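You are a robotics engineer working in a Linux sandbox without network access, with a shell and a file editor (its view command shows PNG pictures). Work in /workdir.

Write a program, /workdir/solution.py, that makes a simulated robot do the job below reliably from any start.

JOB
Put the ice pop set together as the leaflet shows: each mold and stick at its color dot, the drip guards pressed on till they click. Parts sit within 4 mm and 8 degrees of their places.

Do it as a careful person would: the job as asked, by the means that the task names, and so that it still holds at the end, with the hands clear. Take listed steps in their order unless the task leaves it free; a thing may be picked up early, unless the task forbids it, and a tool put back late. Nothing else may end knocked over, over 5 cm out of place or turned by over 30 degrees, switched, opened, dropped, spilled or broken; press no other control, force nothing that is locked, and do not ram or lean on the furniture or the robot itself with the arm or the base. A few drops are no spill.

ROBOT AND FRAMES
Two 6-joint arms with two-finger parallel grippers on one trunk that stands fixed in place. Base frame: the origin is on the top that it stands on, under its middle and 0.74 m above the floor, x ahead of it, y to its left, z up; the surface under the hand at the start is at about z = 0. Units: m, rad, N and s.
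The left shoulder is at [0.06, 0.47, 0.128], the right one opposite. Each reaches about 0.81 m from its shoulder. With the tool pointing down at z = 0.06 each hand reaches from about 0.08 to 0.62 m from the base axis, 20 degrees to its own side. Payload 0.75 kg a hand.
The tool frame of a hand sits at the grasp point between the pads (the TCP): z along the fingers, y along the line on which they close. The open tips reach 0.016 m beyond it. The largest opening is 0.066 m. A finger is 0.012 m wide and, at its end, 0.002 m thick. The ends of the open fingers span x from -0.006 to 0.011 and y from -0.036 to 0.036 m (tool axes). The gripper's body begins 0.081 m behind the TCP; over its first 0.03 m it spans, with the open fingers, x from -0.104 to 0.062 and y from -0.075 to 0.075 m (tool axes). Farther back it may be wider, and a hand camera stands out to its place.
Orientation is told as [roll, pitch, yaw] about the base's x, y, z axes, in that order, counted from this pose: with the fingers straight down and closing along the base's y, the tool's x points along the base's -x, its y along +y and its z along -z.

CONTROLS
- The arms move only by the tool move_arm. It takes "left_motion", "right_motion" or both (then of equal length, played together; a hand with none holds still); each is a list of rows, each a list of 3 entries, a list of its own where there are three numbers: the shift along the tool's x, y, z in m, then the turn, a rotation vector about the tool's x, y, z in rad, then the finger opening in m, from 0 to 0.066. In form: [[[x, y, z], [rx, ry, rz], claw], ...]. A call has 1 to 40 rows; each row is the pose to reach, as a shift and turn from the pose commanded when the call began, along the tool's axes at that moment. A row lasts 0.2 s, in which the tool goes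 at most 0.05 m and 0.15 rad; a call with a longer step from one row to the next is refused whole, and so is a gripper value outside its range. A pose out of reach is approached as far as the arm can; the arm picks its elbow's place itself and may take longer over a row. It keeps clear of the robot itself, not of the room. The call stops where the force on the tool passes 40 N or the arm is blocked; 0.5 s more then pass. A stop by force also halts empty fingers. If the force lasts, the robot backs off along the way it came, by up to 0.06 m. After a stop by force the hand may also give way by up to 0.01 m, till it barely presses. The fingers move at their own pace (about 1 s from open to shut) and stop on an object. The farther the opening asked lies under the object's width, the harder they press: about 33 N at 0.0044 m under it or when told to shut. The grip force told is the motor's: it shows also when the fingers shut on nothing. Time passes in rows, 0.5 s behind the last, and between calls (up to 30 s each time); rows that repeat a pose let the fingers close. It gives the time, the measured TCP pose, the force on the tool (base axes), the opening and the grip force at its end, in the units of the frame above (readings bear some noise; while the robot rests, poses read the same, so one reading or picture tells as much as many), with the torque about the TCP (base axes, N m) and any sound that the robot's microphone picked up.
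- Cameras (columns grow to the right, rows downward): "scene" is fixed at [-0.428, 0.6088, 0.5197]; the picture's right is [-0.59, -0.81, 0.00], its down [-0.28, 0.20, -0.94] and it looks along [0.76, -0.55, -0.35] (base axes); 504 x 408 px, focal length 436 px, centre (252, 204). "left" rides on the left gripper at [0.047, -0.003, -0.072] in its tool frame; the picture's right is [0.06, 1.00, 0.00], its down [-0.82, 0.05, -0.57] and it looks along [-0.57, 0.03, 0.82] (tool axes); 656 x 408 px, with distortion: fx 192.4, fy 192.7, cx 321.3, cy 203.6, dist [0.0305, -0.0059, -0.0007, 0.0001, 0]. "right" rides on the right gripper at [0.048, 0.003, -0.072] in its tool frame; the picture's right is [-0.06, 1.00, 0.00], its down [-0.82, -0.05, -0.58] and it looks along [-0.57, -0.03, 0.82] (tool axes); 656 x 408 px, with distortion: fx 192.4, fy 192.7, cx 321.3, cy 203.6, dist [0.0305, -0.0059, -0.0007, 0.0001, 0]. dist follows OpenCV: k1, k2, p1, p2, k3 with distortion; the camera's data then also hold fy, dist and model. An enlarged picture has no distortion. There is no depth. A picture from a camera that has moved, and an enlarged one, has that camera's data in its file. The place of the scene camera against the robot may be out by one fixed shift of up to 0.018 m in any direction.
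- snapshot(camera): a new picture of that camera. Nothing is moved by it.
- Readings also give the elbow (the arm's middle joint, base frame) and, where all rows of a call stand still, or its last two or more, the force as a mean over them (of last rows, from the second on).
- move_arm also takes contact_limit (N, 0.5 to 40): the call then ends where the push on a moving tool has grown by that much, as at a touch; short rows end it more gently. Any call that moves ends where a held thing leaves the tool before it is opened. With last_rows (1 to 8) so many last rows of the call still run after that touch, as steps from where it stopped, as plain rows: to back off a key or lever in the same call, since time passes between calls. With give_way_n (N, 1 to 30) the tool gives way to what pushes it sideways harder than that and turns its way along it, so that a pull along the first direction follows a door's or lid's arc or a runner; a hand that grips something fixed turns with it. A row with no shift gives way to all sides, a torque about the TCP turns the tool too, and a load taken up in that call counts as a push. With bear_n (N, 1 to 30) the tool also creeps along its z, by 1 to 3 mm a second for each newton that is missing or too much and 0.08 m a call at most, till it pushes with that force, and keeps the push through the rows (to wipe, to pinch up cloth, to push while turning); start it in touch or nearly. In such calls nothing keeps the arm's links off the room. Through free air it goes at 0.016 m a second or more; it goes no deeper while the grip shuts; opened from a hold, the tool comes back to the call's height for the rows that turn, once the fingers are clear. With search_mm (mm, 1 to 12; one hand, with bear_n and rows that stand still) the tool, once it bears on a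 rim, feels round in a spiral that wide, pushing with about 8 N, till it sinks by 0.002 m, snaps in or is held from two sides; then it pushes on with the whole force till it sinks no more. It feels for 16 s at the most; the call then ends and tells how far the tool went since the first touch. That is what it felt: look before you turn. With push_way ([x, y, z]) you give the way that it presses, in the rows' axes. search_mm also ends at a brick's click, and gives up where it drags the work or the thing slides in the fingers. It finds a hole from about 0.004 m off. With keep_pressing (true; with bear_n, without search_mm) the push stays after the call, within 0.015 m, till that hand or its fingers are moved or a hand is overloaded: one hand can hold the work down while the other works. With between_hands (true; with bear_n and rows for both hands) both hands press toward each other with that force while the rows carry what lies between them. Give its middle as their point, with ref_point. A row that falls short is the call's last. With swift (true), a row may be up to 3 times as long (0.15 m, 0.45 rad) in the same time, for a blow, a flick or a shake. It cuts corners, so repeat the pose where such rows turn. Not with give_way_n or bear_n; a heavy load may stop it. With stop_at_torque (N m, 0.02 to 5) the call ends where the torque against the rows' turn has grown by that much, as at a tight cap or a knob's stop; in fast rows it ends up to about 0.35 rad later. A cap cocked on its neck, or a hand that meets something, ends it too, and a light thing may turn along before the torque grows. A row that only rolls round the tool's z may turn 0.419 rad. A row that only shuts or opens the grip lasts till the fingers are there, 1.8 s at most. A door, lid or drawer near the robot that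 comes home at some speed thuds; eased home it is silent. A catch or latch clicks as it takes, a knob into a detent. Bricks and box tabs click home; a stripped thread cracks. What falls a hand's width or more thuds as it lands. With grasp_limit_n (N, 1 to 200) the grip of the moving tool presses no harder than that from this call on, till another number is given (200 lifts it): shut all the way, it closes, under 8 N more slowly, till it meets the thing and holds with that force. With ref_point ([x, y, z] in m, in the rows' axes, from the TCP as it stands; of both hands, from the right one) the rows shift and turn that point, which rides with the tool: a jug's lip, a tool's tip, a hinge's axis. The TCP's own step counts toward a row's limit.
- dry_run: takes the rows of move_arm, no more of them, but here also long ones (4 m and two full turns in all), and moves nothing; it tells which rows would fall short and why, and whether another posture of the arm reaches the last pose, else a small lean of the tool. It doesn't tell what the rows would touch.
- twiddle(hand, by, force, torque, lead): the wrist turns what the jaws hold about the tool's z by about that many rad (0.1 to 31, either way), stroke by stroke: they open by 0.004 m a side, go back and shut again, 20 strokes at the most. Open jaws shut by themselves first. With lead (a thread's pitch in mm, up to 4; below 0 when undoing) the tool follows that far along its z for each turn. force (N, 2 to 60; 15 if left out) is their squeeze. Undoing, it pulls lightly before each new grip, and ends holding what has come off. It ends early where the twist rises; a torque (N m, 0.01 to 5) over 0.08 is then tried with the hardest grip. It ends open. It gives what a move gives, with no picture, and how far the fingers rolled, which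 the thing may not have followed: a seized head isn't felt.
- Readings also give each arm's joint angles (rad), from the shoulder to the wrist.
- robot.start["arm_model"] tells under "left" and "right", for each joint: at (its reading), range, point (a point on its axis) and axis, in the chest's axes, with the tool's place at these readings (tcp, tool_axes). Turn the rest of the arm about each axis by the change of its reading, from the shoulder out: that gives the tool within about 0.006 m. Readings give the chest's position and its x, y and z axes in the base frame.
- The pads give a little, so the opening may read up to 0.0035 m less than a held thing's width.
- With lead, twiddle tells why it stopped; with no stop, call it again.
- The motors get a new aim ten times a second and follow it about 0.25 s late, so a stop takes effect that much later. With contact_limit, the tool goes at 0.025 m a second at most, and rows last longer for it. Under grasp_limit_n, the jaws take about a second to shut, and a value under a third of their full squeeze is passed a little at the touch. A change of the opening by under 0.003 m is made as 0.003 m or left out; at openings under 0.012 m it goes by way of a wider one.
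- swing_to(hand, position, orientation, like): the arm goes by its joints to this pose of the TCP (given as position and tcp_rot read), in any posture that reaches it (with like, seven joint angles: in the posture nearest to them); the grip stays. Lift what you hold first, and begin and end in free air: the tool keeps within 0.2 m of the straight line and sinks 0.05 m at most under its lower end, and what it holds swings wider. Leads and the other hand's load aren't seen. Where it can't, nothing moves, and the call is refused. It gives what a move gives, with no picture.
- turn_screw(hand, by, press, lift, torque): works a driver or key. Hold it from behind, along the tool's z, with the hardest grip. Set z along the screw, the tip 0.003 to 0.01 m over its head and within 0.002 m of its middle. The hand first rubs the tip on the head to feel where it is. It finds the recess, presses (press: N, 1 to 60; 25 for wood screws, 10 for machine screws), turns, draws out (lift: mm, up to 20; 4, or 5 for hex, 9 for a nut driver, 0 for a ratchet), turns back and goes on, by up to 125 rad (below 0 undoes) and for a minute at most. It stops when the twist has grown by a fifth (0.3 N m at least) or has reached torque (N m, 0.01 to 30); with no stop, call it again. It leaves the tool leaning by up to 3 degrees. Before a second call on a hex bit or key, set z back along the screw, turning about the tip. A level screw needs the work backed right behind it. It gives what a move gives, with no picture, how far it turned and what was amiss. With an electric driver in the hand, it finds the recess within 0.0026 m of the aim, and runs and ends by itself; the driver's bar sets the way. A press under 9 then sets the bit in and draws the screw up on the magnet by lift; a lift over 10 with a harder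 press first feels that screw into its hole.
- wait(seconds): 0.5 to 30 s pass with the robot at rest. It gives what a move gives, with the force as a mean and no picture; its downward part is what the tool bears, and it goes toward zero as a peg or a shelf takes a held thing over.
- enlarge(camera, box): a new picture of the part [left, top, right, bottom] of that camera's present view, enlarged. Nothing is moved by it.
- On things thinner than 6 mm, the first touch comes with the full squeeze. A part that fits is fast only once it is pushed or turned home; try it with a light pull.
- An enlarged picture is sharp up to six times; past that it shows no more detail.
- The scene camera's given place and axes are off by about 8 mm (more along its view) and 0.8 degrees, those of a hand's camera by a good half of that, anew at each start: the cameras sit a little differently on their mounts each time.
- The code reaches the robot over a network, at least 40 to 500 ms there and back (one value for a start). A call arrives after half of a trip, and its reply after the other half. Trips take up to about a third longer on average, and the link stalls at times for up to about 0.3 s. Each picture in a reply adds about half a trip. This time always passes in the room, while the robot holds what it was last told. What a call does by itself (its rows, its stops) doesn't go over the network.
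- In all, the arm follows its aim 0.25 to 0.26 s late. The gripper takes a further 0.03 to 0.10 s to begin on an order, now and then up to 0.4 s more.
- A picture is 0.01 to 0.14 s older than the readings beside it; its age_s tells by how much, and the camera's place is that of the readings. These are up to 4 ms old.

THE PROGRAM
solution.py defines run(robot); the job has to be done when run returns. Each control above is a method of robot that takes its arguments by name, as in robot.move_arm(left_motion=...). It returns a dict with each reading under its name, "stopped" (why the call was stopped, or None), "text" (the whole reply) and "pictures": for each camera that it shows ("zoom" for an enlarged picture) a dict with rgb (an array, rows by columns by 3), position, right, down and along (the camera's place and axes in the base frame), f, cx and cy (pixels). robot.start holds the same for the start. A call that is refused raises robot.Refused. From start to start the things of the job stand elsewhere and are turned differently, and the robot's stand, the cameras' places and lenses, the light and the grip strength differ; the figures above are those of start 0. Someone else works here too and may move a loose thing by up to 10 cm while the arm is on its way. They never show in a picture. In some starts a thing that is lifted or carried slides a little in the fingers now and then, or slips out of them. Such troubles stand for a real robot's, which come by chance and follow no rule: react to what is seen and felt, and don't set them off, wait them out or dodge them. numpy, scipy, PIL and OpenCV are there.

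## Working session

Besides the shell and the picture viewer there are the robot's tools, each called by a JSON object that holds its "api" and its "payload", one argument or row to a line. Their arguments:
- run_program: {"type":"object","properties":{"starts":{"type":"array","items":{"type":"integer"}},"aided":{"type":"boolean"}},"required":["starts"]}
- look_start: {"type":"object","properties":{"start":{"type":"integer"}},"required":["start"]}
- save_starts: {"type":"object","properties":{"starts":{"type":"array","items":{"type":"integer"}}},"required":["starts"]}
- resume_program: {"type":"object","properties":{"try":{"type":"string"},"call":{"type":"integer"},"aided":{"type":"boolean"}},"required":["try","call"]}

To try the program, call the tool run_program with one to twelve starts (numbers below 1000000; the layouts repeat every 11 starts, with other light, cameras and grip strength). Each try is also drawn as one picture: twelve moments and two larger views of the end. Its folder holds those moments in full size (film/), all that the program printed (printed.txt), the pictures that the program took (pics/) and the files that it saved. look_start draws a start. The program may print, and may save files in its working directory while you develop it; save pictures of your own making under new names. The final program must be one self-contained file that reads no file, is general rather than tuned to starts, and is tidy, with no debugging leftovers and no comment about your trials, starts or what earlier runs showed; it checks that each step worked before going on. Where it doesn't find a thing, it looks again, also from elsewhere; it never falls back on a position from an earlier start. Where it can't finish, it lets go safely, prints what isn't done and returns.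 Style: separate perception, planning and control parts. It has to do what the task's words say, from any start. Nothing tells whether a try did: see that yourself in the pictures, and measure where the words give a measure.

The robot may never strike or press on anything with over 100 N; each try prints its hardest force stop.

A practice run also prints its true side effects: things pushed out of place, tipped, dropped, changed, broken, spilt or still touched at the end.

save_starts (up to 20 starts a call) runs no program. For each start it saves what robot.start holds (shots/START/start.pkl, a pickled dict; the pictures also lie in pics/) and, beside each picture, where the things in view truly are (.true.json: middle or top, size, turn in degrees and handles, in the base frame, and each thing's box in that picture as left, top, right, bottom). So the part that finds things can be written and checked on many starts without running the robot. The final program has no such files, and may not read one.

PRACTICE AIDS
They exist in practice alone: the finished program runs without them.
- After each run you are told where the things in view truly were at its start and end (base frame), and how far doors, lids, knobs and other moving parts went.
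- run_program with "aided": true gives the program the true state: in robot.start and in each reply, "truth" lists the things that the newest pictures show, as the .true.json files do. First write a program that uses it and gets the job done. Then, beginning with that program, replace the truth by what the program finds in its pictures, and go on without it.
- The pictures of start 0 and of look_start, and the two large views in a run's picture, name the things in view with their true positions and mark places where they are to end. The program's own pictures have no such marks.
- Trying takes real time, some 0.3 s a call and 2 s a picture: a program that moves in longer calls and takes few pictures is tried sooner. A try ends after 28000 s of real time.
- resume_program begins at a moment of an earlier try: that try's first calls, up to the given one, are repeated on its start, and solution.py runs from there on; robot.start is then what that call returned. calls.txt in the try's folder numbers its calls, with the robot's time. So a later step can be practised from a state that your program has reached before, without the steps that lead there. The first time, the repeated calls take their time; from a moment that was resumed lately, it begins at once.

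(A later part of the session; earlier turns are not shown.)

```bash
cd /workdir; cat src/f_planning.py src/b_robot.py
```

```text
# ---------------------------------------------------------------------------------------------------------------------
# Planning
# ---------------------------------------------------------------------------------------------------------------------

AMPLE = 0.03  # a gap that counts as plenty
OVER_PARTS = 0.145  # a height that clears whatever part stands on the table
APPROACH = 0.045  # the straight stretch before a grip and after a release
HOVER = 0.014  # the height over its entry from which a part goes straight down
PAD = shift(0.003, 0, 0.008)  # the middle of the pads in the tool's frame
TIPS = shift(0.0035, 0, 0.016)
PRESS_OPENING = 0.01
OPEN_HAND = hand_spheres(WIDEST)
OPEN_FINGERS = OPEN_HAND[(OPEN_HAND[:, Z] > -0.1) & (np.abs(OPEN_HAND[:, Y]) > 0.034), :3]


def lowest_point(tools, spheres):
    return (tools[..., Z, :3] @ spheres[:, :3].T - spheres[:, 3]).min(-1) + tools[..., Z, 3]


class Surroundings:
    """What one arm has to keep clear of. Its hand, with what that holds, is given as spheres in the tool's frame."""

    def __init__(self, calibration, blocks, ground):
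        self.calibration, self.ground = calibration, ground
        self.blocks = FIXED_BLOCKS + list(blocks)

    def block_gaps(self, points, radii, blocks=None):
        """For each row of spheres the least gap to the table or a block, up to what counts as ample."""
        radii = np.broadcast_to(radii, points.shape[:-1]).ravel()
        flat = points.reshape(-1, 3)
        gaps = np.minimum(flat[:, Z] - radii, AMPLE) if blocks is None else np.full(len(flat), AMPLE)
        lowest = np.argsort(flat[:, Z])
        x, y, z = flat[lowest].T.copy()
        for block in blocks or self.blocks:
            centre, extent = block.pose[:3, 3], np.abs(block.pose[:3, :3]) @ block.half + radii.max(initial=0) + AMPLE
            below = slice(np.searchsorted(z, centre[Z] + extent[Z]))
            near = lowest[below][(np.abs(x[below] - centre[X]) < extent[X]) & (np.abs(y[below] - centre[Y]) < extent[Y])]
            gaps[near] = np.minimum(gaps[near], block.distance(flat[near]) - radii[near])
        return gaps.reshape(points.shape[:-1]).min(-1)

    def clearance(self, joints, spheres):
        """The least gap of arm and hand in each of these postures."""
        gaps = [np.zeros(0)]
        for first in range(0, joints.size // 6, 500):
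            _, upper, fore, _, _, _, tool = self.calibration.links(joints.reshape(-1, 6)[first:first + 500])
            arm = np.concatenate([place_points(upper, np.linspace((0, 0, 0.2), (0, 0, 0.3), 3)),
                                  place_points(fore, np.linspace((0, 0, 0), (FOREARM, 0, 0), 8))], 1)
            hand = place_points(tool, spheres[:, :3])
            body = place_points(invert(fore) @ tool, BODY_POINTS[BODY_POINTS[:, Z] > -0.14])
            body[..., X] -= np.clip(body[..., X], 0, FOREARM)
            gaps.append(np.min([self.block_gaps(hand, spheres[:, 3]), self.block_gaps(arm, 0.045),
                                2 * self.block_gaps(place_points(tool, OPEN_FINGERS), 0.0, KEEP_OUT),
                                (self.ground.gaps(hand) - spheres[:, 3]).min(-1), 2 * (length(body).min(-1) - 0.035)], 0))
        return np.concatenate(gaps).reshape(joints.shape[:-1])

    def postures(self, tools, gap):
        """The joint angles for those of the tool poses that the open hand can take, high over the parts."""
        joints = self.calibration.joints(tools[lowest_point(tools, OPEN_HAND) > OVER_PARTS])
        joints = joints[joint_room(joints) > 0.1]
        return joints[self.clearance(joints, OPEN_HAND) > gap]

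    def drawbacks(self, way, spheres, costs):
        """Adds to the costs how awkward it is to visit these tool poses in turn; infinite where it cannot be done."""
        tools = np.stack(np.broadcast_arrays(*way), -3)
        lean = np.arccos(np.clip(-tools[..., 0, Z, Z], -1, 1))
        costs = np.where(lean < 70 * DEG, costs + 0.6 * lean, np.inf)
        able = np.isfinite(costs)
        joints = self.calibration.joints(tools[able])
        room = joint_room(joints).min(-1)
        fine = (room > 0.05) & (np.ptp(joints, axis=1).max(-1) < 1.2) & (lowest_point(tools[able][:, 0], spheres) > 0)
        gaps = np.zeros(len(joints))
        gaps[fine] = self.clearance(joints[fine], spheres).min(-1)
        costs[able] += np.where(gaps > 0.3 * MM, 200 * np.maximum(0.005 - gaps, 0) + 20 * np.maximum(0.015 - gaps, 0)
                                + 3 * np.maximum(0.3 - room, 0), np.inf)
        return costs

    def route(self, start, goal, spheres):
        """Joint angles that lead from one posture to another and keep clear, by way of a third if need be; else None."""
        path = self.arch(start, goal, spheres, 80)
        if path is None:
            stops = high_postures(self)
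            for stop in stops[np.argsort(length(stops - start) + length(stops - goal))][:60:4]:
                legs = [self.arch(start, stop, spheres, 12), self.arch(stop, goal, spheres, 12)]
                if legs[0] is not None and legs[1] is not None:
                    return np.vstack(legs)
        return path

    def arch(self, start, goal, spheres, attempts):
        """An arch of joint angles between two postures that keeps clear, and over the parts if it can; else None."""
        ends = np.array([start, goal])
        tools = self.calibration.tool(ends)
        motion = jacobian(self.calibration.side, ends) * np.array([1, 1, 1, 0.15, 0.15, 0.15])[:, None]
        spread = np.swapaxes(motion, 1, 2) @ np.linalg.inv(motion @ np.swapaxes(motion, 1, 2) + 0.002 * np.eye(6))
        share = np.linspace(0, 1, 14 + int(np.abs(goal - start).max() / 0.06))[:, None]
        end_gaps, end_heights = self.clearance(ends, spheres) - 2 * MM, lowest_point(tools, spheres) - 0.01
        wanted = np.minimum((end_gaps + 0.05 * np.hstack([share, 1 - share])).min(1), 0.02)
        random, options = np.random.default_rng(0), []
        for attempt in range(attempts):
            rise = np.zeros((2, 6))
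            rise[:, Z] = 0.04 * attempt if attempt < 8 else random.uniform(0, 0.35, 2)
            if attempt >= 8:
                rise[:, :2] = random.normal(0, 0.0014 * attempt, (2, 2))
            inner = np.clip(ends + (spread @ rise[..., None])[..., 0], JOINT_LOW + 0.03, JOINT_HIGH - 0.03)
            path = ((1 - share) ** 3 * start + 3 * share * (1 - share) ** 2 * inner[0]
                    + 3 * share ** 2 * (1 - share) * inner[1] + share ** 3 * goal)
            along, gaps = self.calibration.tool(path), self.clearance(path, spheres)
            heights = np.minimum((end_heights + 0.7 * length(along[:, None, :2, 3] - tools[:, :2, 3])).min(1), OVER_PARTS)
            if gaps.min() > min(0, *end_gaps) and joint_room(path).min() > min(0, *joint_room(ends) - 0.05):
                options.append((max(0, *wanted - gaps) + 0.2 * max(0, *heights - lowest_point(along, spheres)), path))
            if options and min(flaw for flaw, _ in options) <= 2e-4 * max(attempt - 7, 0):
                break
        return min(options, key=lambda option: option[0])[1] if options else None


def arm_blocks(calibration, joints):
    """An arm at rest as obstacles for the other one."""
    shoulder, upper, fore, _, wrist, _, tool = calibration.links(joints)
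    bend = (upper @ shift(0, 0, UPPER_ARM[Z] + 0.03))[:3, 3]
    return [Block.rod(shoulder[:3, 3], bend, 0.06), Block.rod(fore[:3, 3], wrist[:3, 3], 0.06),
            Block(tool @ shift(-0.028, 0, -0.115), (0.11, 0.1, 0.14))]


def high_postures(around):
    """Postures with the hand pointing down from over everything, spread over the arm's half of the table."""
    outward = np.sign(SHOULDER[around.calibration.side][Y])
    x, y, roll = combinations(np.arange(-0.2, 0.55, 0.075), outward * np.arange(0, 0.7, 0.075), np.arange(8) * 45 * DEG)
    return around.postures(shift(x, y, TALLEST + 0.045) @ turn(Z, roll) @ POINTING_DOWN, 0.02)


def home_posture(around):
    """Where an arm waits out of the way of the other."""
    postures = high_postures(around)
    aside = length(around.calibration.tool(postures)[:, :2, 3] - SHOULDER[around.calibration.side][:2] - (0.2, 0))
    return postures[np.argmin(aside + 0.02 * np.abs(postures[:, 5]))]


def survey_postures(around, present, sample, views, focus):
    """The postures whose views add much to the views so far, the best first; a sample view tells what they show."""
    cells = CELLS[::5, ::5][around.ground.inward[::5, ::5] > -0.08]
    reaches = {side: length(cells[:, :2] - SHOULDER[side][:2]) for side in SIDES}
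    reach = reaches[around.calibration.side]
    cells = cells[(reach > 0.11) & (reach < 0.65) & (reach <= np.min(list(reaches.values()), 0))]
    times = sum((cells_shown(view, cells) for view in views), np.zeros(len(cells)))
    worth = np.maximum(1 - 0.65 * times, 0) * (5 * CELL) ** 2
    if focus is not None:
        worth *= 1 + 10 * np.exp(-(length(cells[:, :2] - focus[:2]) / 0.15) ** 2)
    postures = high_postures(around)
    gains = cells_shown(sample, place_points(sample.camera @ invert(around.calibration.camera(postures)), cells)) @ worth
    order = np.argsort(-gains / (3 + np.abs(postures - present).max(1)))
    return postures[order[gains[order] > 0.008]]


def viewing_postures(around, target, distances):
    """Postures all round that have a point in that part of the hand camera's picture which the fingers leave free."""
    distance, lean, heading, roll = combinations(distances, np.array([0, 20, 38, 52]) * DEG, np.arange(8) * 45 * DEG,
                                                 np.arange(12) * 30 * DEG)
    tools = (shift(*target) @ turn(Z, heading) @ turn(Y, lean) @ turn(Z, roll - heading) @ POINTING_DOWN
             @ shift(-0.03, 0, -distance))
    return around.postures(tools[(lean > 0) | (heading == 0)], 0.02)


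def calibration_postures(around, stand, count):
    """The postures whose views of the stand together tell the most about the arm's errors."""
    postures = viewing_postures(around, stand[:3, 3], (0.17, 0.23, 0.29))
    slopes = around.calibration.sensitivity(postures, stand) / Sighting.NOISE[:, None]
    gains, chosen = np.swapaxes(slopes, 1, 2) @ slopes, []
    information = np.diag(np.r_[Calibration.SPREAD, 0.01, 0.01, 0.05] ** -2.0)
    for _ in range(min(count, len(postures))):
        best = np.argmax(np.linalg.slogdet(information + gains)[1])
        information, gains[best] = information + gains[best], 0
        chosen.append(postures[best])
    return chosen


def inspection_postures(around, present, spot, views):
    """Postures with a close and free view of a spot from another side than these views, the best first."""
    postures = viewing_postures(around, spot, max(OVER_PARTS + 0.02 - spot[Z], 0.1) + np.array([0, 0.035, 0.07]))
    if not len(postures):
        return postures
    rays = around.calibration.camera(postures)[:, :3, 3] - spot
    blocked = around.block_gaps(spot + rays[:, None] * np.linspace(0.2, 1, 12)[:, None], 0.0) < 0.01
    alike = sum(unit(rays) @ unit(view.camera[:3, 3] - spot) > np.cos(30 * DEG) for view in views)
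    return postures[np.argsort(0.3 * np.abs(postures - present).max(1) + 6 * length(rays) + 2 * blocked + 3 * alike)]


def grasps_of(shape):
    """For each of the two ways across a part: its width, tool poses in its frame, and their costs."""
    step, sets = STEPS[shape], []
    height, aside, setback, lean, flip = combinations(step.grips, step.asides, step.setbacks, np.array(step.leans) * DEG, (0, np.pi))
    blocks = Part(shape, WHITE, np.eye(4)).blocks()
    for across, heading, cost in ((X, np.pi / 2, 0.0), (Y, 0.0, step.wide_cost)):
        poses = (turn(Z, heading + flip) @ shift(aside * shape.half[1 - across], 0, height) @ turn(Y, -lean)
                 @ POINTING_DOWN @ invert(PAD) @ shift(z=-setback))
        body = place_points(poses, BODY_POINTS).reshape(-1, 3)
        tips = place_points(poses @ TIPS, np.outer((-0.005, 0, 0.005), (1, 0, 0))).reshape(-1, 3)
        body_gap, tip_gap = [np.min([block.distance(points) for block in blocks], 0).reshape(len(poses), -1).min(1)
                             for points in (body, tips)]
        free = (body_gap > 0.012) & ((tip_gap < -0.0028) | (setback < 0.004))
        costs = cost + np.abs(aside) + 50 * setback + 20 * (step.grips[0] - height) + 0.3 * np.maximum(-np.sin(lean), 0)
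        sets.append((2 * shape.half[across], poses[free], costs[free]))
    return sets


GRASPS = {shape: grasps_of(shape) for shape in STEPS}


def centred(grasp, planned):
    """A grasp as the closing fingers leave it: what it differs from the planned one stays only along the pads."""
    return planned @ PAD @ from_twist(to_twist(invert(planned @ PAD) @ grasp @ PAD) * (1, 0, 1, 0, 1, 0)) @ invert(PAD)


def opening_for(width):
    return min(width + 0.012, WIDEST)


def lookout(shape, depth, tool):
    """The tool's pose from which the camera shows both the held part and where it is to go."""
    aside, above = STEPS[shape].lookout
    return shift(z=depth + above) @ tool @ shift(-aside)


@dataclass
class Place:
    """Where a part can be let go: on a base at a slot or, without a base, on the table."""
    offset: np.ndarray
    base: Part = None
    depth: float = 0.0
    drop: float = 0.0

    @property
    def pose(self):
        return self.offset if self.base is None else self.base.pose @ self.offset


@dataclass
class Transfer:
    """A part's way toward a slot in one hand: straight there, or to a rest on the table."""
    part: Part
    slot: int
    side: str
    width: float
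    grasp: np.ndarray
    rest: Place
    cost: float
    attempts: int = 0


class Planner:
    """Chooses arms, grips and places."""
    EASY = 3.0  # a cost up to which no other way is sought
    DETOUR = 1.0
    DEAD_END = 12.0  # the cost of a rest from which no single transfer leads on

    def __init__(self, scene, calibrations):
        self.scene, self.calibrations, self.homes = scene, calibrations, {}
        self.random, self.troubles = np.random.default_rng(0), 0

    def surroundings(self, side, *without, other_joints=None):
        other = SIDES[1 - SIDES.index(side)]
        other_arm = arm_blocks(self.calibrations[other], self.homes[other] if other_joints is None else other_joints)
        return Surroundings(self.calibrations[side], self.scene.blocks(*without) + other_arm, self.scene.ground)

    def whim(self, costs):
        """Varies the costs after troubles, so that the same thing is not tried over and over."""
        return costs + self.random.uniform(0, 0.3 * min(self.troubles, 4), np.shape(costs))

    def seats(self, shape, slot):
        step, base = STEPS[shape], self.scene.seated(STEPS[shape].base, slot)
        return [Place(seat_on_base(shape, slot) @ shift(z=drop) @ turn(Z, flip), base, step.depth - drop, drop)
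                for drop in step.drops for flip in (0, np.pi) if base]

    def rests(self, shape, near, way):
        axis, angle = way
        return [Place(shift(*spot) @ turn(Z, heading * DEG) @ shape.resting(turn(axis, angle * DEG)))
                for spot in self.scene.free_spots(near, 8) for heading in range(0, 360, 30)]

    def pick_costs(self, side, part, poses, width, grasps, costs):
        """The costs of gripping a part in each of the poses (rows) with each of the grasps (columns)."""
        tools = poses[:, None] @ grasps
        way = [tools, tools @ shift(z=-APPROACH), shift(z=STEPS[part.shape].lift) @ tools]
        return self.surroundings(side, part).drawbacks(way, hand_spheres(opening_for(width)), costs)

    def put_costs(self, side, part, places, width, grasps, costs):
        """The costs of setting a part down in each of the places (rows) with each of the grasps (columns)."""
        tools = np.array([place.pose for place in places])[:, None] @ grasps
        depths, drops = np.array([[(place.depth, place.drop)] for place in places]).transpose(2, 0, 1)
        way = [tools, tools @ shift(z=-APPROACH), shift(z=depths + HOVER) @ tools, lookout(part.shape, depths, tools)]
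        return self.surroundings(side, part).drawbacks(way, hand_spheres(opening_for(width)), costs + 40 * drops)

    def legs(self, part, slot):
        """For each arm and way across the part: the grasps with their costs where it lies and at its seat."""
        for side, (width, grasps, costs) in itertools.product(SIDES, GRASPS[part.shape]):
            yield (side, width, grasps, self.pick_costs(side, part, part.pose[None], width, grasps, self.whim(costs))[0],
                   self.put_costs(side, part, self.seats(part.shape, slot), width, grasps, costs).min(0))

    def direct(self, part, slot):
        options = []
        for side, width, grasps, pick, put in self.legs(part, slot):
            best = np.argmin(pick + put)
            options.append(Transfer(part, slot, side, width, grasps[best], None, pick[best] + put[best]))
        return min(options, key=lambda option: option.cost)

    def detour(self, part, slot):
        """The first half of the best way by a rest on the table."""
        legs, options = list(self.legs(part, slot)), []
        for way in STEPS[part.shape].rests:
            rests = self.rests(part.shape, (part.pose[:3, 3] + self.scene.seat(part.shape, slot)[:3, 3]) / 2, way)
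            if not rests or any(option.cost < self.DEAD_END / 2 for option in options):
                break
            poses = np.array([rest.pose for rest in rests])
            onward = self.DEAD_END - 2 * poses[:, Z, Z]
            for side, width, grasps, _, put in legs:
                best = np.argsort(put)[:16]
                onward = np.minimum(onward, self.pick_costs(side, part, poses, width, grasps[best], put[best]).min(1))
            for side, width, grasps, pick, _ in legs:
                best = np.argsort(pick)[:40]
                costs = self.put_costs(side, part, rests, width, grasps[best], pick[best] + self.DETOUR + onward[:, None] / 2)
                row, column = np.unravel_index(np.argmin(costs), costs.shape)
                options.append(Transfer(part, slot, side, width, grasps[best[column]], rests[row], costs[row, column]))
        return options

    def next_transfer(self, shape):
        """The most awkward of the easy transfers, as it would only get harder; failing that the best of all, or None."""
        tasks = [[(part, slot) for part in self.scene.parts
                  if part.shape is shape and part.colour == self.scene.colour(shape, slot) and not part.fixed]
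                 for slot in self.scene.open_seats(shape)]
        options = [min((self.direct(*task) for task in choices), key=lambda option: option.cost)
                   for choices in tasks if choices]
        if any(option.cost < self.EASY for option in options):
            return max((option for option in options if option.cost < self.EASY), key=lambda option: option.cost)
        for task in itertools.chain(*tasks):
            options += self.detour(*task)
            if min(option.cost for option in options) < self.DEAD_END / 2:
                break
        return min((option for option in options if np.isfinite(option.cost)), key=lambda option: option.cost, default=None)

    def place_for(self, transfer, seat_allowed):
        """The best place for a held part, as it sits in the hand: its seat, the planned rest or any other; or None."""
        part = transfer.part
        choices = [self.seats(part.shape, transfer.slot)] if seat_allowed and transfer.rest is None else []
        choices += [[transfer.rest]] if transfer.rest else []
        choices = itertools.chain(choices, (self.rests(part.shape, self.scene.stand.pose[:3, 3], way)
                                            for way in STEPS[part.shape].rests))
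        for places in filter(None, choices):
            costs = self.put_costs(transfer.side, part, places, transfer.width, transfer.grasp[None], 0.0)[:, 0]
            if np.isfinite(costs.min()):
                return places[np.argmin(costs)]
        return None

    def press(self, guard, handy):
        """An arm and a pose of its tool in the guard's frame with the fingertips on the guard's floor, or None."""
        heading, lean = combinations(np.arange(4) * np.pi / 2, np.array([0, -12, 12, -24, 24]) * DEG)
        poses = (shift(z=TRAY_FLOOR + 0.0065 * np.abs(np.sin(lean))) @ turn(Z, heading) @ turn(Y, lean)
                 @ POINTING_DOWN @ invert(TIPS))
        way = [guard.pose @ poses, shift(z=APPROACH) @ guard.pose @ poses]
        costs = np.array([self.surroundings(side, guard).drawbacks(way, hand_spheres(PRESS_OPENING),
                                                                   self.whim(np.abs(lean) + 0.4 * (side != handy)))
                          for side in SIDES])
        side, best = np.unravel_index(np.argmin(costs), costs.shape)
        return (SIDES[side], poses[best]) if np.isfinite(costs.min()) else None
# ---------------------------------------------------------------------------------------------------------------------
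# Models: the robot
# ---------------------------------------------------------------------------------------------------------------------

SIDES = ("left", "right")
SHOULDER = {"left": np.array([0.06, 0.47, 0.128]), "right": np.array([0.06, -0.47, 0.128])}
JOINT_SIGNS = {"left": np.array([-1, 1, 1, -1, 1, -1]), "right": np.ones(6)}
JOINT_AXES = (Z, Y, Y, X, Y, X)
JOINT_LOW = np.array([-2.9, -1.72, 0.45, -1.9, 0.3, -2.97])
JOINT_HIGH = np.array([2.9, 1.17, 2.9, 1.9, 2.14, 2.97])
UPPER_ARM, FOREARM, HAND = (0.06, 0.0, 0.3), 0.3, 0.2
POINTING_DOWN = turn(Y, np.pi)
WIDEST = 0.066

# Cross sections of a finger from its tip back: z, least and greatest x, inner and outer face beyond the jaw's line.
FINGER_SECTIONS = MM * np.array([(16, -3, 10, 0, 2), (0, -9, 15, 1.5, 10), (-20, -17, 21, 4, 21),
                                 (-45, -27, 29, 7, 30), (-75, -19, 20, 8, 30)])
# The rest of the hand as boxes (x from, to, y from, to, z from, to): rail, camera, motor, bracket, wrist.
HAND_BOXES = MM * np.array([(-22, 22, -77, 77, -99, -76), (25, 62, -16, 16, -95, -70), (-40, 28, -30, 30, -135, -95),
                            (-118, -40, -26, 26, -138, -95), (-32, 32, -38, 38, -222, -135)])
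FIXED_BLOCKS = [Block.rod((0, 0, 0), (0, 0, 0.046), 0.049), Block.rod((0, 0, 0), (0, 0, 0.1), 0.041),
                Block.rod((0, 0, 0.09), (-0.26, 0, 0.8), 0.024)]
for _x, _y, _z in SHOULDER.values():
    FIXED_BLOCKS += [Block.rod((_x, _y, 0), (_x, _y, height), radius) for height, radius in ((0.012, 0.108), (0.08, 0.074), (0.17, 0.062))]
    FIXED_BLOCKS += [Block(shift(_x - 0.14, _y, 0.03), (0.07, 0.06, 0.03))]
# The robot itself keeps its hands, as if they were wide open, this far from its feet.
KEEP_OUT = [Block.rod((x, y, -0.1), (x, y, 0.09), 0.112) for x, y, _ in SHOULDER.values()] + FIXED_BLOCKS[:3]


def link_poses(side, joints):
    """The poses of the six joints and, last, of the tool."""
    joints = np.asarray(joints, float) - [0, 0, np.pi / 2, 0, 0, 0]
    steps = [shift(*SHOULDER[side]), np.eye(4), shift(*UPPER_ARM), shift(FOREARM), np.eye(4), np.eye(4)]
    poses = [np.eye(4)]
    for index, (step, axis) in enumerate(zip(steps, JOINT_AXES)):
        poses.append(poses[-1] @ step @ turn(axis, joints[..., index]))
    return poses[1:] + [poses[-1] @ shift(HAND) @ turn(Y, np.pi / 2)]


def tool_pose(side, joints):
    return link_poses(side, joints)[-1]


def solve_joints(side, pose):
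    """The elbow-up joint angles for a tool pose; not a number where it is out of reach."""
    wrist = pose[..., :3, 3] - HAND * pose[..., :3, Z] - SHOULDER[side]
    upper, reach = length(UPPER_ARM), length(wrist)
    with np.errstate(invalid="ignore"):
        at_shoulder = np.arccos((upper ** 2 + reach ** 2 - FOREARM ** 2) / (2 * upper * reach))
        at_elbow = np.arccos((upper ** 2 + FOREARM ** 2 - reach ** 2) / (2 * upper * FOREARM))
    waist = np.arctan2(wrist[..., Y], wrist[..., X])
    upper_rise = np.arctan2(wrist[..., Z], length(wrist[..., :2])) + at_shoulder
    forearm_dip = np.pi - at_elbow - upper_rise
    shoulder = np.arctan2(UPPER_ARM[Z], UPPER_ARM[X]) - upper_rise
    rest = invert(turn(Z, waist) @ turn(Y, forearm_dip)) @ pose @ turn(Y, -np.pi / 2)
    return np.stack([waist, shoulder, forearm_dip + np.pi / 2 - shoulder, np.arctan2(rest[..., 1, 0], -rest[..., 2, 0]),
                     np.arccos(np.clip(rest[..., 0, 0], -1, 1)), np.arctan2(rest[..., 0, 1], rest[..., 0, 2])], -1)


def joint_room(joints):
    """How far the joints are from a limit, or from putting the wrist over the waist; below zero where out of reach."""
    shoulder, elbow = joints[..., 1], joints[..., 2]
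    ahead = UPPER_ARM[X] * np.cos(shoulder) + UPPER_ARM[Z] * np.sin(shoulder) + FOREARM * np.sin(shoulder + elbow)
    return np.nan_to_num(np.minimum(np.minimum(joints - JOINT_LOW, JOINT_HIGH - joints).min(-1), 5 * ahead - 0.3), nan=-1.0)


def jacobian(side, joints, point=None):
    """Shift of a point on the tool and turn of the tool (rows) for a turn of each joint (columns)."""
    *poses, tool = link_poses(side, joints)
    point = tool[..., :3, 3] if point is None else point
    return np.stack([np.concatenate([np.cross(pose[..., :3, axis], point - pose[..., :3, 3]), pose[..., :3, axis]], -1)
                     for pose, axis in zip(poses, JOINT_AXES)], -1)


def gravity_load(side, joints):
    """Roughly the torque of the arm's weight on each joint."""
    poses = link_poses(side, joints)
    masses = [(1, 0.8, (0.04, 0, 0.2)), (2, 0.73, (0.19, 0, 0)), (4, 0.11, (0.046, 0, 0)), (5, 0.5, (0.11, 0, 0.01))]
    load = np.zeros(np.shape(joints))
    for link, mass, centre in masses:
        point = place_points(poses[link], np.array([centre]))[..., 0, :]
        load[..., :link + 1] -= 9.81 * mass * jacobian(side, joints, point)[..., Z, :link + 1]
    return load


def finger_corners(opening, sign, sections=FINGER_SECTIONS):
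    return np.array([(x, sign * (opening / 2 + y), z) for z, *rest in sections for x in rest[:2] for y in rest[2:]])


def box_surface(box, spacing):
    axes = [np.linspace(low, high, int(np.ceil((high - low) / spacing)) + 1) for low, high in np.reshape(box, (3, 2))]
    points = np.stack(combinations(*axes), -1)
    return points[np.isclose(points[..., None], np.reshape(box, (3, 2))).any((1, 2))]


def hand_spheres(opening):
    """Spheres (x, y, z, radius) that cover the hand with the margin that it needs."""
    spheres = []
    for z in MM * np.array([16, 12, 7, 0, -8, -17, -27, -38, -50, -62, -74]):
        low, high, inner, outer = [np.interp(-z, -FINGER_SECTIONS[:, 0], column) for column in FINGER_SECTIONS.T[1:]]
        spheres += [(x, sign * (opening / 2 + y), z, 1.2 * MM + 0.04 * (0.016 - z)) for sign in (-1, 1)
                    for x in np.linspace(low, high, 3 if z > -0.01 else 4) for y in (inner, outer)]
    spheres += [(*point, 7 * MM) for point in BODY_POINTS]
    return np.array(spheres)


BODY_POINTS = np.vstack([box_surface(box, spacing) for box, spacing in zip(HAND_BOXES, (0.023, 0.02, 0.04, 0.027, 0.045))])
```

```bash
cd /workdir; cat src/h_control.py src/c_parts.py
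```

```text
# ---------------------------------------------------------------------------------------------------------------------
# Control
# ---------------------------------------------------------------------------------------------------------------------


class Trouble(Exception):
    """A step did not work out."""


class NoWay(Trouble):
    """An arm cannot get to a posture."""


class Play:
    """Learns how far each joint's aim has to lead the joint, against its sag and against its friction.

    A joint's lead is: a local bias + a constant + sag * load + heading * (friction + growth * |load|).
    """

    def __init__(self, side):
        self.side = side
        self.terms = np.zeros((6, 5))
        self.terms[:, 1:] = 1e-3 * np.array([(0, 0, 2.7, 0), (-3, -3.4, 9, 1.4), (-4, 0, 5.5, 0),
                                             (0, -13, 1.5, 0), (0, -2, 2, 0), (0, 0, 3, 0)])
        spread = np.array([[1, 2, 0, 1, 0], [3, 5, 1, 4, 0.6], [2, 5, 1, 3, 0.6],
                           [1, 2, 2, 1, 0], [2, 3, 2, 2, 0], [1, 2, 0, 2, 0]]) * 1e-3
        self.doubt = spread[:, :, None] ** 2 * np.eye(5)
        self.noise = np.array([0.7, 1.5, 1.5, 1, 1.5, 1]) * 1e-3

    def factors(self, joints, heading):
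        load = gravity_load(self.side, joints)
        return np.stack(np.broadcast_arrays(1.0, 1.0, load, heading, heading * np.abs(load)), -1)

    def lead(self, joints, heading):
        return (self.factors(joints, heading) * self.terms).sum(-1)

    def learn(self, joints, heading, miss, travel):
        """Takes in by how much the joints missed their goal at the end of a move."""
        fading = np.exp(-travel / 0.5)
        self.terms[:, 0] *= fading
        self.doubt[:, 0, :] *= fading
        self.doubt[:, :, 0] *= fading
        self.doubt[:, 0, 0] += self.noise ** 2 * (2 * (1 - fading ** 2) + 0.3)
        factors = self.factors(joints, heading)
        for joint in np.flatnonzero(heading):
            link = self.doubt[joint] @ factors[joint]
            expected = factors[joint] @ link + self.noise[joint] ** 2
            gain = link / max(expected, miss[joint] ** 2 / 6)
            self.terms[joint] += gain * miss[joint]
            self.doubt[joint] -= np.outer(gain, link)


class Link:
    """The calls to the robot and its newest readings."""

    def __init__(self, robot):
        self.robot, self.readings = robot, robot.start

    def call(self, name, **arguments):
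        reply = getattr(self.robot, name)(**arguments)
        if "left_position" in reply:
            self.readings = reply
        return reply


class Arm:
    """Moves one arm by its joint angles as they read."""
    STIFFNESS = np.array([300, 400, 300, 80, 90, 50])

    def __init__(self, link, side):
        self.link, self.side, self.play = link, side, Play(side)
        mount = invert(self.read_pose()) @ camera_pose(link.readings["pictures"][side])
        self.calibration = Calibration(side, mount, Palette())
        self.opening, self.aim, self.heading, self.snaps = WIDEST, None, np.zeros(6), 0

    def read(self, name):
        return np.array(self.link.readings[f"{self.side}_{name}"])

    def read_pose(self):
        return make_pose(Rotation.from_euler("xyz", self.read("tcp_rot")).as_matrix(), self.read("position")) @ POINTING_DOWN

    def joints(self):
        """The joint readings, which are rounded, refined by the reading of the tool's pose."""
        joints = self.read("joint angles")[[0, 1, 3, 4, 5, 6]] * JOINT_SIGNS[self.side]
        read, tool, weights = self.read_pose(), tool_pose(self.side, joints), np.array([5, 5, 5, 1, 1, 1])
        motion = jacobian(self.side, joints) * weights[:, None]
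        miss = np.r_[read[:3, 3] - tool[:3, 3], to_twist(read @ invert(tool))[3:]] * weights
        return joints + np.linalg.solve(motion.T @ motion + np.eye(6), motion.T @ miss)

    def tool(self):
        return self.calibration.tool(self.joints())

    def anchor(self):
        """Sets the commanded pose, from which all rows count, to a known one that holds the arm where it is."""
        joints = self.joints()
        self.aim, self.heading = tool_pose(self.side, joints + self.play.lead(joints, 0)), np.zeros(6)
        angles = Rotation.from_matrix((self.aim @ POINTING_DOWN)[:3, :3]).as_euler("xyz")
        try:
            self.link.call("swing_to", hand=self.side, position=self.aim[:3, 3].tolist(), orientation=angles.tolist(),
                           like=self.read("joint angles").tolist())
        except self.link.robot.Refused:
            self.aim = self.read_pose()

    def send(self, aims):
        """Plays a row for each of these joint aims."""
        if self.aim is None:
            self.anchor()
        poses = [self.aim]
        for pose in tool_pose(self.side, aims):
            distance, angle = apart(poses[-1], pose)
            count = 1 + int(max(distance / 0.047, angle / 0.14))
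            poses.extend(blend(poses[-1], pose, np.arange(1, count + 1) / count))
        for first in range(1, len(poses), 40):
            twists = to_twist(invert(self.aim) @ np.array(poses[first:first + 40]))
            rows = [[twist[:3].tolist(), twist[3:].tolist(), self.opening] for twist in twists]
            reply = self.link.call("move_arm", **{f"{self.side}_motion": rows})
            self.aim = self.aim @ from_twist(twists[-1])
            self.snaps += any(sound in str(reply.get("heard")) for sound in ("snap", "click"))
            if reply["stopped"] or "short by" in reply["text"]:
                self.aim = None
                raise Trouble(f"the {self.side} arm stopped: {reply['stopped'] or 'out of reach'}")

    def follow(self, path, step=0.035, free=True, onward=False):
        """Follows joint angles, about a step a row, to a halt.

        In free air it learns from how it ends. If it is to go onward, the aims stay against the joints' friction.
        """
        start = self.joints()
        path = np.vstack([start, path])
        tools = tool_pose(self.side, path)
        distance, angle = apart(tools[:-1], tools[1:])
        progress = np.concatenate([[0], np.cumsum(np.maximum(distance / step, angle / min(0.125, 6 * step)) + 1e-9)])
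        pace = np.cumsum([0.6] + [1] * int(progress[-1]) + [0.5, 0.15])
        goals = np.stack([np.interp(pace / pace[-1] * progress[-1], progress, angles) for angles in path.T], -1)
        goals, here, headings = np.vstack([goals] + 2 * [goals[-1]]), start, [self.heading]
        for goal in goals:
            moves = np.abs(goal - here) > 4e-4
            headings.append(np.where(moves, np.sign(goal - here), headings[-1]))
            here = np.where(moves, goal, here)
        aims = goals + self.play.lead(goals, np.array(headings[1:]))
        self.send(aims if onward else np.vstack([aims, goals[-1] + self.play.lead(goals[-1], 0)]))
        self.heading = headings[-1] * onward
        if free:
            self.play.learn(goals[-1], headings[-1], goals[-1] - self.joints(), length(goals[-1] - start))

    def glide(self, tool, step=0.008, free=True, onward=True):
        """Takes the tool straight to a pose."""
        distance, angle = apart(self.tool(), tool)
        path = self.calibration.joints(blend(self.tool(), tool, np.linspace(0, 1, 2 + int(max(distance / 0.005, angle / 0.03)))))
        if joint_room(path).min() < -0.02 or np.abs(np.diff(path, axis=0)).max() > 0.3:
            raise Trouble(f"the {self.side} arm cannot reach that far")
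        self.follow(path[1:], step, free, onward)

    def line_up(self, tool, point):
        """Takes the tool down to just over a pose, till a point of its frame is well in line."""
        for gap in (HOVER, 0.01, 0.007, 0.005, 0.0038, 0.0028):
            self.glide(shift(z=gap) @ tool)
            if gap < 0.006 and length((place_points(self.tool(), point[None]) - place_points(tool, point[None]))[0, :2]) < 0.45 * MM:
                break

    def lower(self, tool, depth):
        """Takes the tool down the last stretch to a pose; it must not lag behind."""
        for height in sorted({max(depth - 0.005, 0), max(depth - 0.015, 0), 0}, reverse=True):
            self.glide(shift(z=height) @ tool, step=0.004, free=False)
            if self.tool()[Z, 3] - tool[Z, 3] - height > 0.003:
                raise Trouble("the part does not go in")

    def press(self, most):
        """Presses the fingertips straight down, harder and harder, till something snaps; tells whether it did."""
        joints, snaps = self.joints(), self.snaps
        tips = (tool_pose(self.side, joints) @ TIPS)[:3, 3]
        leverage, aim = jacobian(self.side, joints, tips)[:3].T, joints + self.play.lead(joints, self.heading)
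        push = np.zeros(3)
        while self.snaps == snaps and self.read("wrist_force")[Z] < most and push[Z] > -2 * most:
            drift = (tool_pose(self.side, self.joints()) @ TIPS)[:3, 3] - tips
            push -= (*np.clip(500 * drift[:2], -2, 2), np.clip(0.4 * (most - self.read("wrist_force")[Z]), 1.5, 8))
            self.send(np.array([aim + leverage @ push / self.STIFFNESS] * 2))
        return self.snaps > snaps

    def grip(self, opening):
        self.opening = float(opening)
        self.link.call("move_arm", **{f"{self.side}_motion": [[[0, 0, 0], [0, 0, 0], self.opening]]})

    def look(self, box=NEAR_BOX):
        reply = self.link.call("enlarge", camera=self.side, box=list(box))
        return View(reply["pictures"]["zoom"], self.calibration, self.joints(), float(self.read("opening")))


class Arms:
    """Both arms: one is out at a time, while the other waits at its home."""

    def __init__(self, robot):
        link = Link(robot)
        self.by_side = {side: Arm(link, side) for side in SIDES}
        self.scene, self.carried = Scene(), None
        self.planner = Planner(self.scene, {arm.side: arm.calibration for arm in self})

    def __iter__(self):
        return iter(self.by_side.values())

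    def other(self, arm):
        return next(other for other in self if other is not arm)

    def holds(self, arm):
        return self.carried is not None and self.carried.side == arm.side

    def move(self, arm, joints, opening=WIDEST):
        """Takes an arm to a posture, clear of everything; empty fingers open as told."""
        if self.holds(arm):
            part = self.carried.part
            load = Part(part.shape, part.colour, invert(self.carried.grasp)).spheres()
            spheres = np.vstack([hand_spheres(self.carried.width), load])
        else:
            spheres, arm.opening = hand_spheres(opening), opening
        around = self.planner.surroundings(arm.side, other_joints=self.other(arm).joints())
        path = around.route(arm.joints(), joints, spheres) if joint_room(joints) > 0 else None
        if path is None:
            raise NoWay(f"the {arm.side} arm has no free way")
        arm.follow(path)

    def park(self, arm):
        if np.abs(arm.joints() - self.planner.homes[arm.side]).max() > 0.1:
            self.move(arm, self.planner.homes[arm.side])

    def go(self, arm, joints, opening=WIDEST):
        self.park(self.other(arm))
        self.move(arm, joints, opening)

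    def go_to_any(self, arm, postures):
        """Takes an arm to the first of these postures that it can get to; tells whether there was one."""
        for _ in range(4):
            if len(postures):
                try:
                    self.go(arm, postures[0])
                    return True
                except NoWay:
                    postures = postures[np.abs(postures - postures[0])[:, :3].max(1) > 0.4]
        return False
# ---------------------------------------------------------------------------------------------------------------------
# Models: the parts. Each has its origin in its middle, z up as it finally stands, x across its thin side.
# ---------------------------------------------------------------------------------------------------------------------

CONTOUR, CREASE, MARK = 0, 1, 2


def loft(*outlines):
    """The corners of a convex piece from outlines given in millimetres."""
    return MM * np.vstack([rounded_outline(*outline) for outline in outlines])


def edge_samples(start, end, first, second, kind, spacing):
    """Rows of point, direction, the normals of the faces on either side, kind and length, along one edge."""
    count = max(1, round(length(end - start) / spacing))
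    return [[*(start + (index + 0.5) / count * (end - start)), *unit(end - start), *first, *second, kind,
             length(end - start) / count] for index in range(count)]


class Shape:
    """A part as convex pieces, with flat outlines (marks) on top or below, some seen through a rim (window)."""

    def __init__(self, name, pieces, marks=(), window=None, spacing=2.5 * MM, marks_only=False):
        self.name, self.window = name, window
        self.corners, self.planes, self.main_planes, rows = np.vstack(pieces), [], [], []
        self.half = np.abs(self.corners).max(0)
        self.pieces = pieces
        for corners in pieces:
            hull = ConvexHull(corners)
            self.planes.append(np.unique(hull.equations.round(7), axis=0))
            normals = np.vstack([np.eye(3), -np.eye(3)])
            if np.ptp(corners[:, Z]) > 0.08:
                normals = hull.equations[np.argmax(normals @ hull.equations[:, :3].T, 1), :3]
            self.main_planes.append(np.float32(np.column_stack([normals, -(normals @ corners.T).max(1)])))
            for facet, corner in itertools.product(range(len(hull.simplices)), range(3)):
                other = hull.neighbors[facet, corner]
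                first, second = hull.equations[facet, :3], hull.equations[other, :3]
                if other > facet and first @ second < 0.99999 and not marks_only:
                    start, end = corners[np.delete(hull.simplices[facet], corner)]
                    rows += edge_samples(start, end, first, second, CREASE if first @ second < 0.3 else CONTOUR, spacing)
        for corners in marks:
            facing = (0, 0, np.sign(corners[0, Z]))
            for start, end in zip(corners, np.roll(corners, -1, 0)):
                if length(end - start) > 1e-6:
                    rows += edge_samples(start, end, facing, facing, MARK, spacing)
        rows = np.array(rows)
        self.points, self.directions, self.first, self.second = np.split(rows[:, :12], 4, 1)
        self.kinds, self.lengths = rows[:, 12], rows[:, 13]
        self.filling = self.samples(48)
        self.boxes = [np.column_stack([corners.min(0), corners.max(0)]) for corners in pieces]

    def samples(self, count, margin=1.0 * MM):
        """Points that fill the part, evenly up to its corners."""
        points = np.random.default_rng(0).uniform(-1, 1, (6000, 3)) * self.half
        points = points[np.any([(points @ planes[:, :3].T + planes[:, 3]).max(1) < -margin for planes in self.planes], 0)]
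        chosen, gaps = [], length(points)
        for _ in range(count):
            chosen.append(points[np.argmax(gaps)])
            gaps = np.minimum(gaps if len(chosen) > 1 else np.inf, length(points - chosen[-1]))
        return np.array(chosen)

    def resting(self, rotation):
        """The pose with this rotation in which the part touches the table."""
        return shift(z=-place_points(rotation, self.corners)[..., Z].min(-1)) @ rotation

    def settled(self, pose):
        """The pose turned onto a face on which the part can rest, if it is within some degrees of that; else None."""
        ups = -self.main_planes[0][:, :3].astype(float)
        up = pose[:3, :3] @ ups[np.argmax(ups @ pose[Z, :3])]
        if up[Z] < np.cos(5 * DEG):
            return None
        return make_pose(Rotation.align_vectors([[0, 0, 1]], [up])[0].as_matrix() @ pose[:3, :3], pose[:3, 3])

    def hides(self, eye, points):
        """Which points (in the part's frame) lie behind the part as seen from the eye."""
        hidden = np.zeros(len(points), bool)
        for planes in self.planes:
            at_eye, at_points = planes[:, :3] @ eye + planes[:, 3] + 2e-4, points @ planes[:, :3].T + planes[:, 3] + 2e-4
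            with np.errstate(divide="ignore", invalid="ignore"):
                crossing = at_eye / (at_eye - at_points)
            enters = np.where(at_eye > 0, np.where(at_points < 0, crossing, 2), 0).max(1)
            leaves = np.where((at_eye <= 0) & (at_points > 0), crossing, 1).min(1)
            hidden |= enters < leaves
        return hidden

    def met_by(self, eyes, rays):
        """For each eye and its row of rays (in the part's frame): which meet the part, taken with sharp corners."""
        met = False
        for planes in self.main_planes:
            slopes = np.float32(rays) @ planes[:, :3].T + np.float32(1e-9)
            crossing = -np.float32(eyes @ planes[:, :3].T + planes[:, 3])[:, None] / slopes
            met = met | (np.where(slopes < 0, crossing, 0).max(-1) < np.where(slopes > 0, crossing, np.inf).min(-1))
        return met

    def edges_seen(self, eye):
        """The indices of the edge samples that show from the eye, and which of them lie on the outline."""
        rays = unit(eye - self.points)
        first, second = (self.first * rays).sum(1), (self.second * rays).sum(1)
        mark = self.kinds == MARK
        outline = ~mark & (first * second < 0)
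        seen = outline | ((self.kinds == CREASE) & (first > 0.15) & (second > 0.15))
        seen[seen] = ~self.hides(eye, self.points[seen])
        through = first > 0.15
        if self.window is not None:
            depth = (self.half[Z] - np.abs(self.points[:, Z])) / np.maximum(first, 0.15)
            through &= (depth < 1e-4) | (np.abs(self.points + rays * depth[:, None])[:, :2] < self.window).all(1)
        indices = np.flatnonzero(seen | (mark & through))
        return indices, outline[indices]


SLOT_PITCH, SLOT_Y, DOT_Y = 0.062, 0.008, -0.034
SLOT_X = (np.arange(4) - 1.5) * SLOT_PITCH
DOTS = [loft((7.8, 7.8, 7.8, 9.3)) + (x, DOT_Y, 0) for x in SLOT_X]
STAND = Shape("stand", [loft((130, 50, 9.5, -9), (130, 50, 9.5, 9))],
              [loft((130, 50, 9.5, 9))] + [loft((12, 23, 4.5, 9)) + (x, SLOT_Y, 0) for x in SLOT_X] + DOTS,
              spacing=5 * MM, marks_only=True)
MOLD = Shape("mold", [loft((9.7, 21.4, 2.5, -44.3), (14, 25, 5.3, 44.5))], [loft((12, 23, 3.5, 44.5))])
GUARD = Shape("drip guard", [loft((18, 29, 5.8, -1.5), (18, 29, 5.8, 9)), loft((10.7, 21.9, 2.4, -9), (10.7, 21.9, 2.4, -1))],
              [loft((15.6, 26.6, 4.4, 9)), loft((15.4, 26.5, 4.4, 1.6)), loft((2.7, 7.2, 0.5, 1.2)), loft((2.7, 7.2, 0.5, -9))],
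              window=(15.6 * MM, 26.6 * MM))
STICK = Shape("stick", [(loft((21.8, 10.8, 3.5, -5), (21.8, 10.8, 3.5, 5)) + (34.1 * MM, 0, 0))[:, ::-1],
                        MM * np.array([(x, y * side, z) for x in (-1.5, 1.5) for side in (-1, 1)
                                       for y, z in ((3, -56), (5.7, -48), (5.7, 13))])])

STICK.lengths[np.abs(STICK.directions[:, X]) > 0.99] *= 3  # its short edges tell the most about its place and lean

# The ways in which each part can lie: a turn about one of its axes, in degrees.
RESTS = {STAND: [(X, 0)],
         MOLD: [(X, 0), (X, 180)] + [(axis, angle) for axis in (X, Y) for angle in (70, 88, 106)],
         GUARD: [(X, 0), (X, 180)] + [(axis, angle) for axis in (X, Y) for angle in (25, 55, 90, 155)],
         STICK: [(X, 0), (X, 90), (Y, 70), (Y, 90), (Y, 110)]}
BOARD_TOP = 0.008
MOLD_BOARD_HALF, STICK_BOARD_HALF = np.array([0.085, 0.105]), np.array([0.1, 0.12])
MOLD_HOLDERS = [shift(x, y, 0.012) for x in (-0.042, 0.042) for y in (-0.052, 0.052)]
MOLD_HOLDER_HALF, STICK_HOLDER_HALF = (0.02, 0.031, 0.012), (0.014, 0.014, 0.022)


@dataclass
class Step:
    """How one kind of part goes onto what comes before it (its base), and how it is handled."""
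    base: Shape
    seat: float  # height of its middle over that of its base
    depth: float  # how far it sinks into its base
    leeway: tuple  # how far off its foot may be, across and along, and still go in
    lift: float  # how far it has to rise to come free of a holder
    grips: tuple  # heights at which it can be gripped, the best first
    asides: tuple  # how far off its axis it can be gripped, as a share of the way to its edge
    leans: tuple  # how far the hand may lean against it, in degrees; above zero it points to the camera's side
    setbacks: tuple  # how far the pads may stay short of its middle
    wide_cost: float  # drawback of a grip across its wide side
    lookout: tuple  # how far aside of and above its entry it is held to see the base
    drops: tuple  # how far over its seat it may be let go
    rests: tuple  # the ways in which it may be put down for a new grip


ANY_LEAN = (0, 180) + tuple(sign * lean for lean in (15, 30, 42, 52, 65, 90, 135) for sign in (-1, 1))
STEPS = {MOLD: Step(STAND, seat=0.0395, depth=0.014, leeway=(0.002, 0.0018), lift=0.04, grips=(0.028, 0.01), asides=(0,), leans=ANY_LEAN,
                    setbacks=(0, 0.004, 0.008), wide_cost=0.3, lookout=(0.02, 0.035), drops=(0,),
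                    rests=((X, 0), (Y, 87.2), (X, 87.7))),
         GUARD: Step(MOLD, seat=0.0475, depth=0.007, leeway=(0.0014, 0.0014), lift=0.03, grips=(0.004,), asides=(0, -0.45, 0.45), leans=ANY_LEAN,
                     setbacks=(0, 0.003, 0.006, 0.0085, 0.011), wide_cost=1.0, lookout=(0.03, 0.035), drops=(0,),
                     rests=((X, 0), (Y, 90), (X, 90))),
         STICK: Step(GUARD, seat=-0.011, depth=0.068, leeway=(0.001, 0.0025), lift=0.05, grips=(0.038,), asides=(0,), leans=(12, 20, 30, -53, -58),
                     setbacks=(0, 0.004, 0.008, 0.011), wide_cost=0.8, lookout=(0.0, 0.022), drops=(0, 0.02, 0.035),
                     rests=((X, 90), (Y, 90)))}
TRAY_FLOOR = 1.4 * MM


def seat_on_base(shape, slot):
    return shift(*((SLOT_X[slot], SLOT_Y) if shape is MOLD else (0, 0)), STEPS[shape].seat)


@dataclass(eq=False)
class Part:
    shape: Shape
    colour: int
    pose: np.ndarray
    slot: int = None  # at which slot it is seated

    @property
    def fixed(self):
        return self.shape is STAND or self.slot is not None

    def blocks(self):
        return [Block(self.pose @ shift(*box.mean(1)), np.ptp(box, axis=1) / 2, 1.5 * MM) for box in self.shape.boxes]

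    def spheres(self):
        """Spheres (x, y, z, radius) that cover the part."""
        points = place_points(self.pose, np.vstack([box_surface(box, 0.015) for box in self.shape.boxes]))
        return np.column_stack([points, np.full(len(points), 2 * MM)])
```

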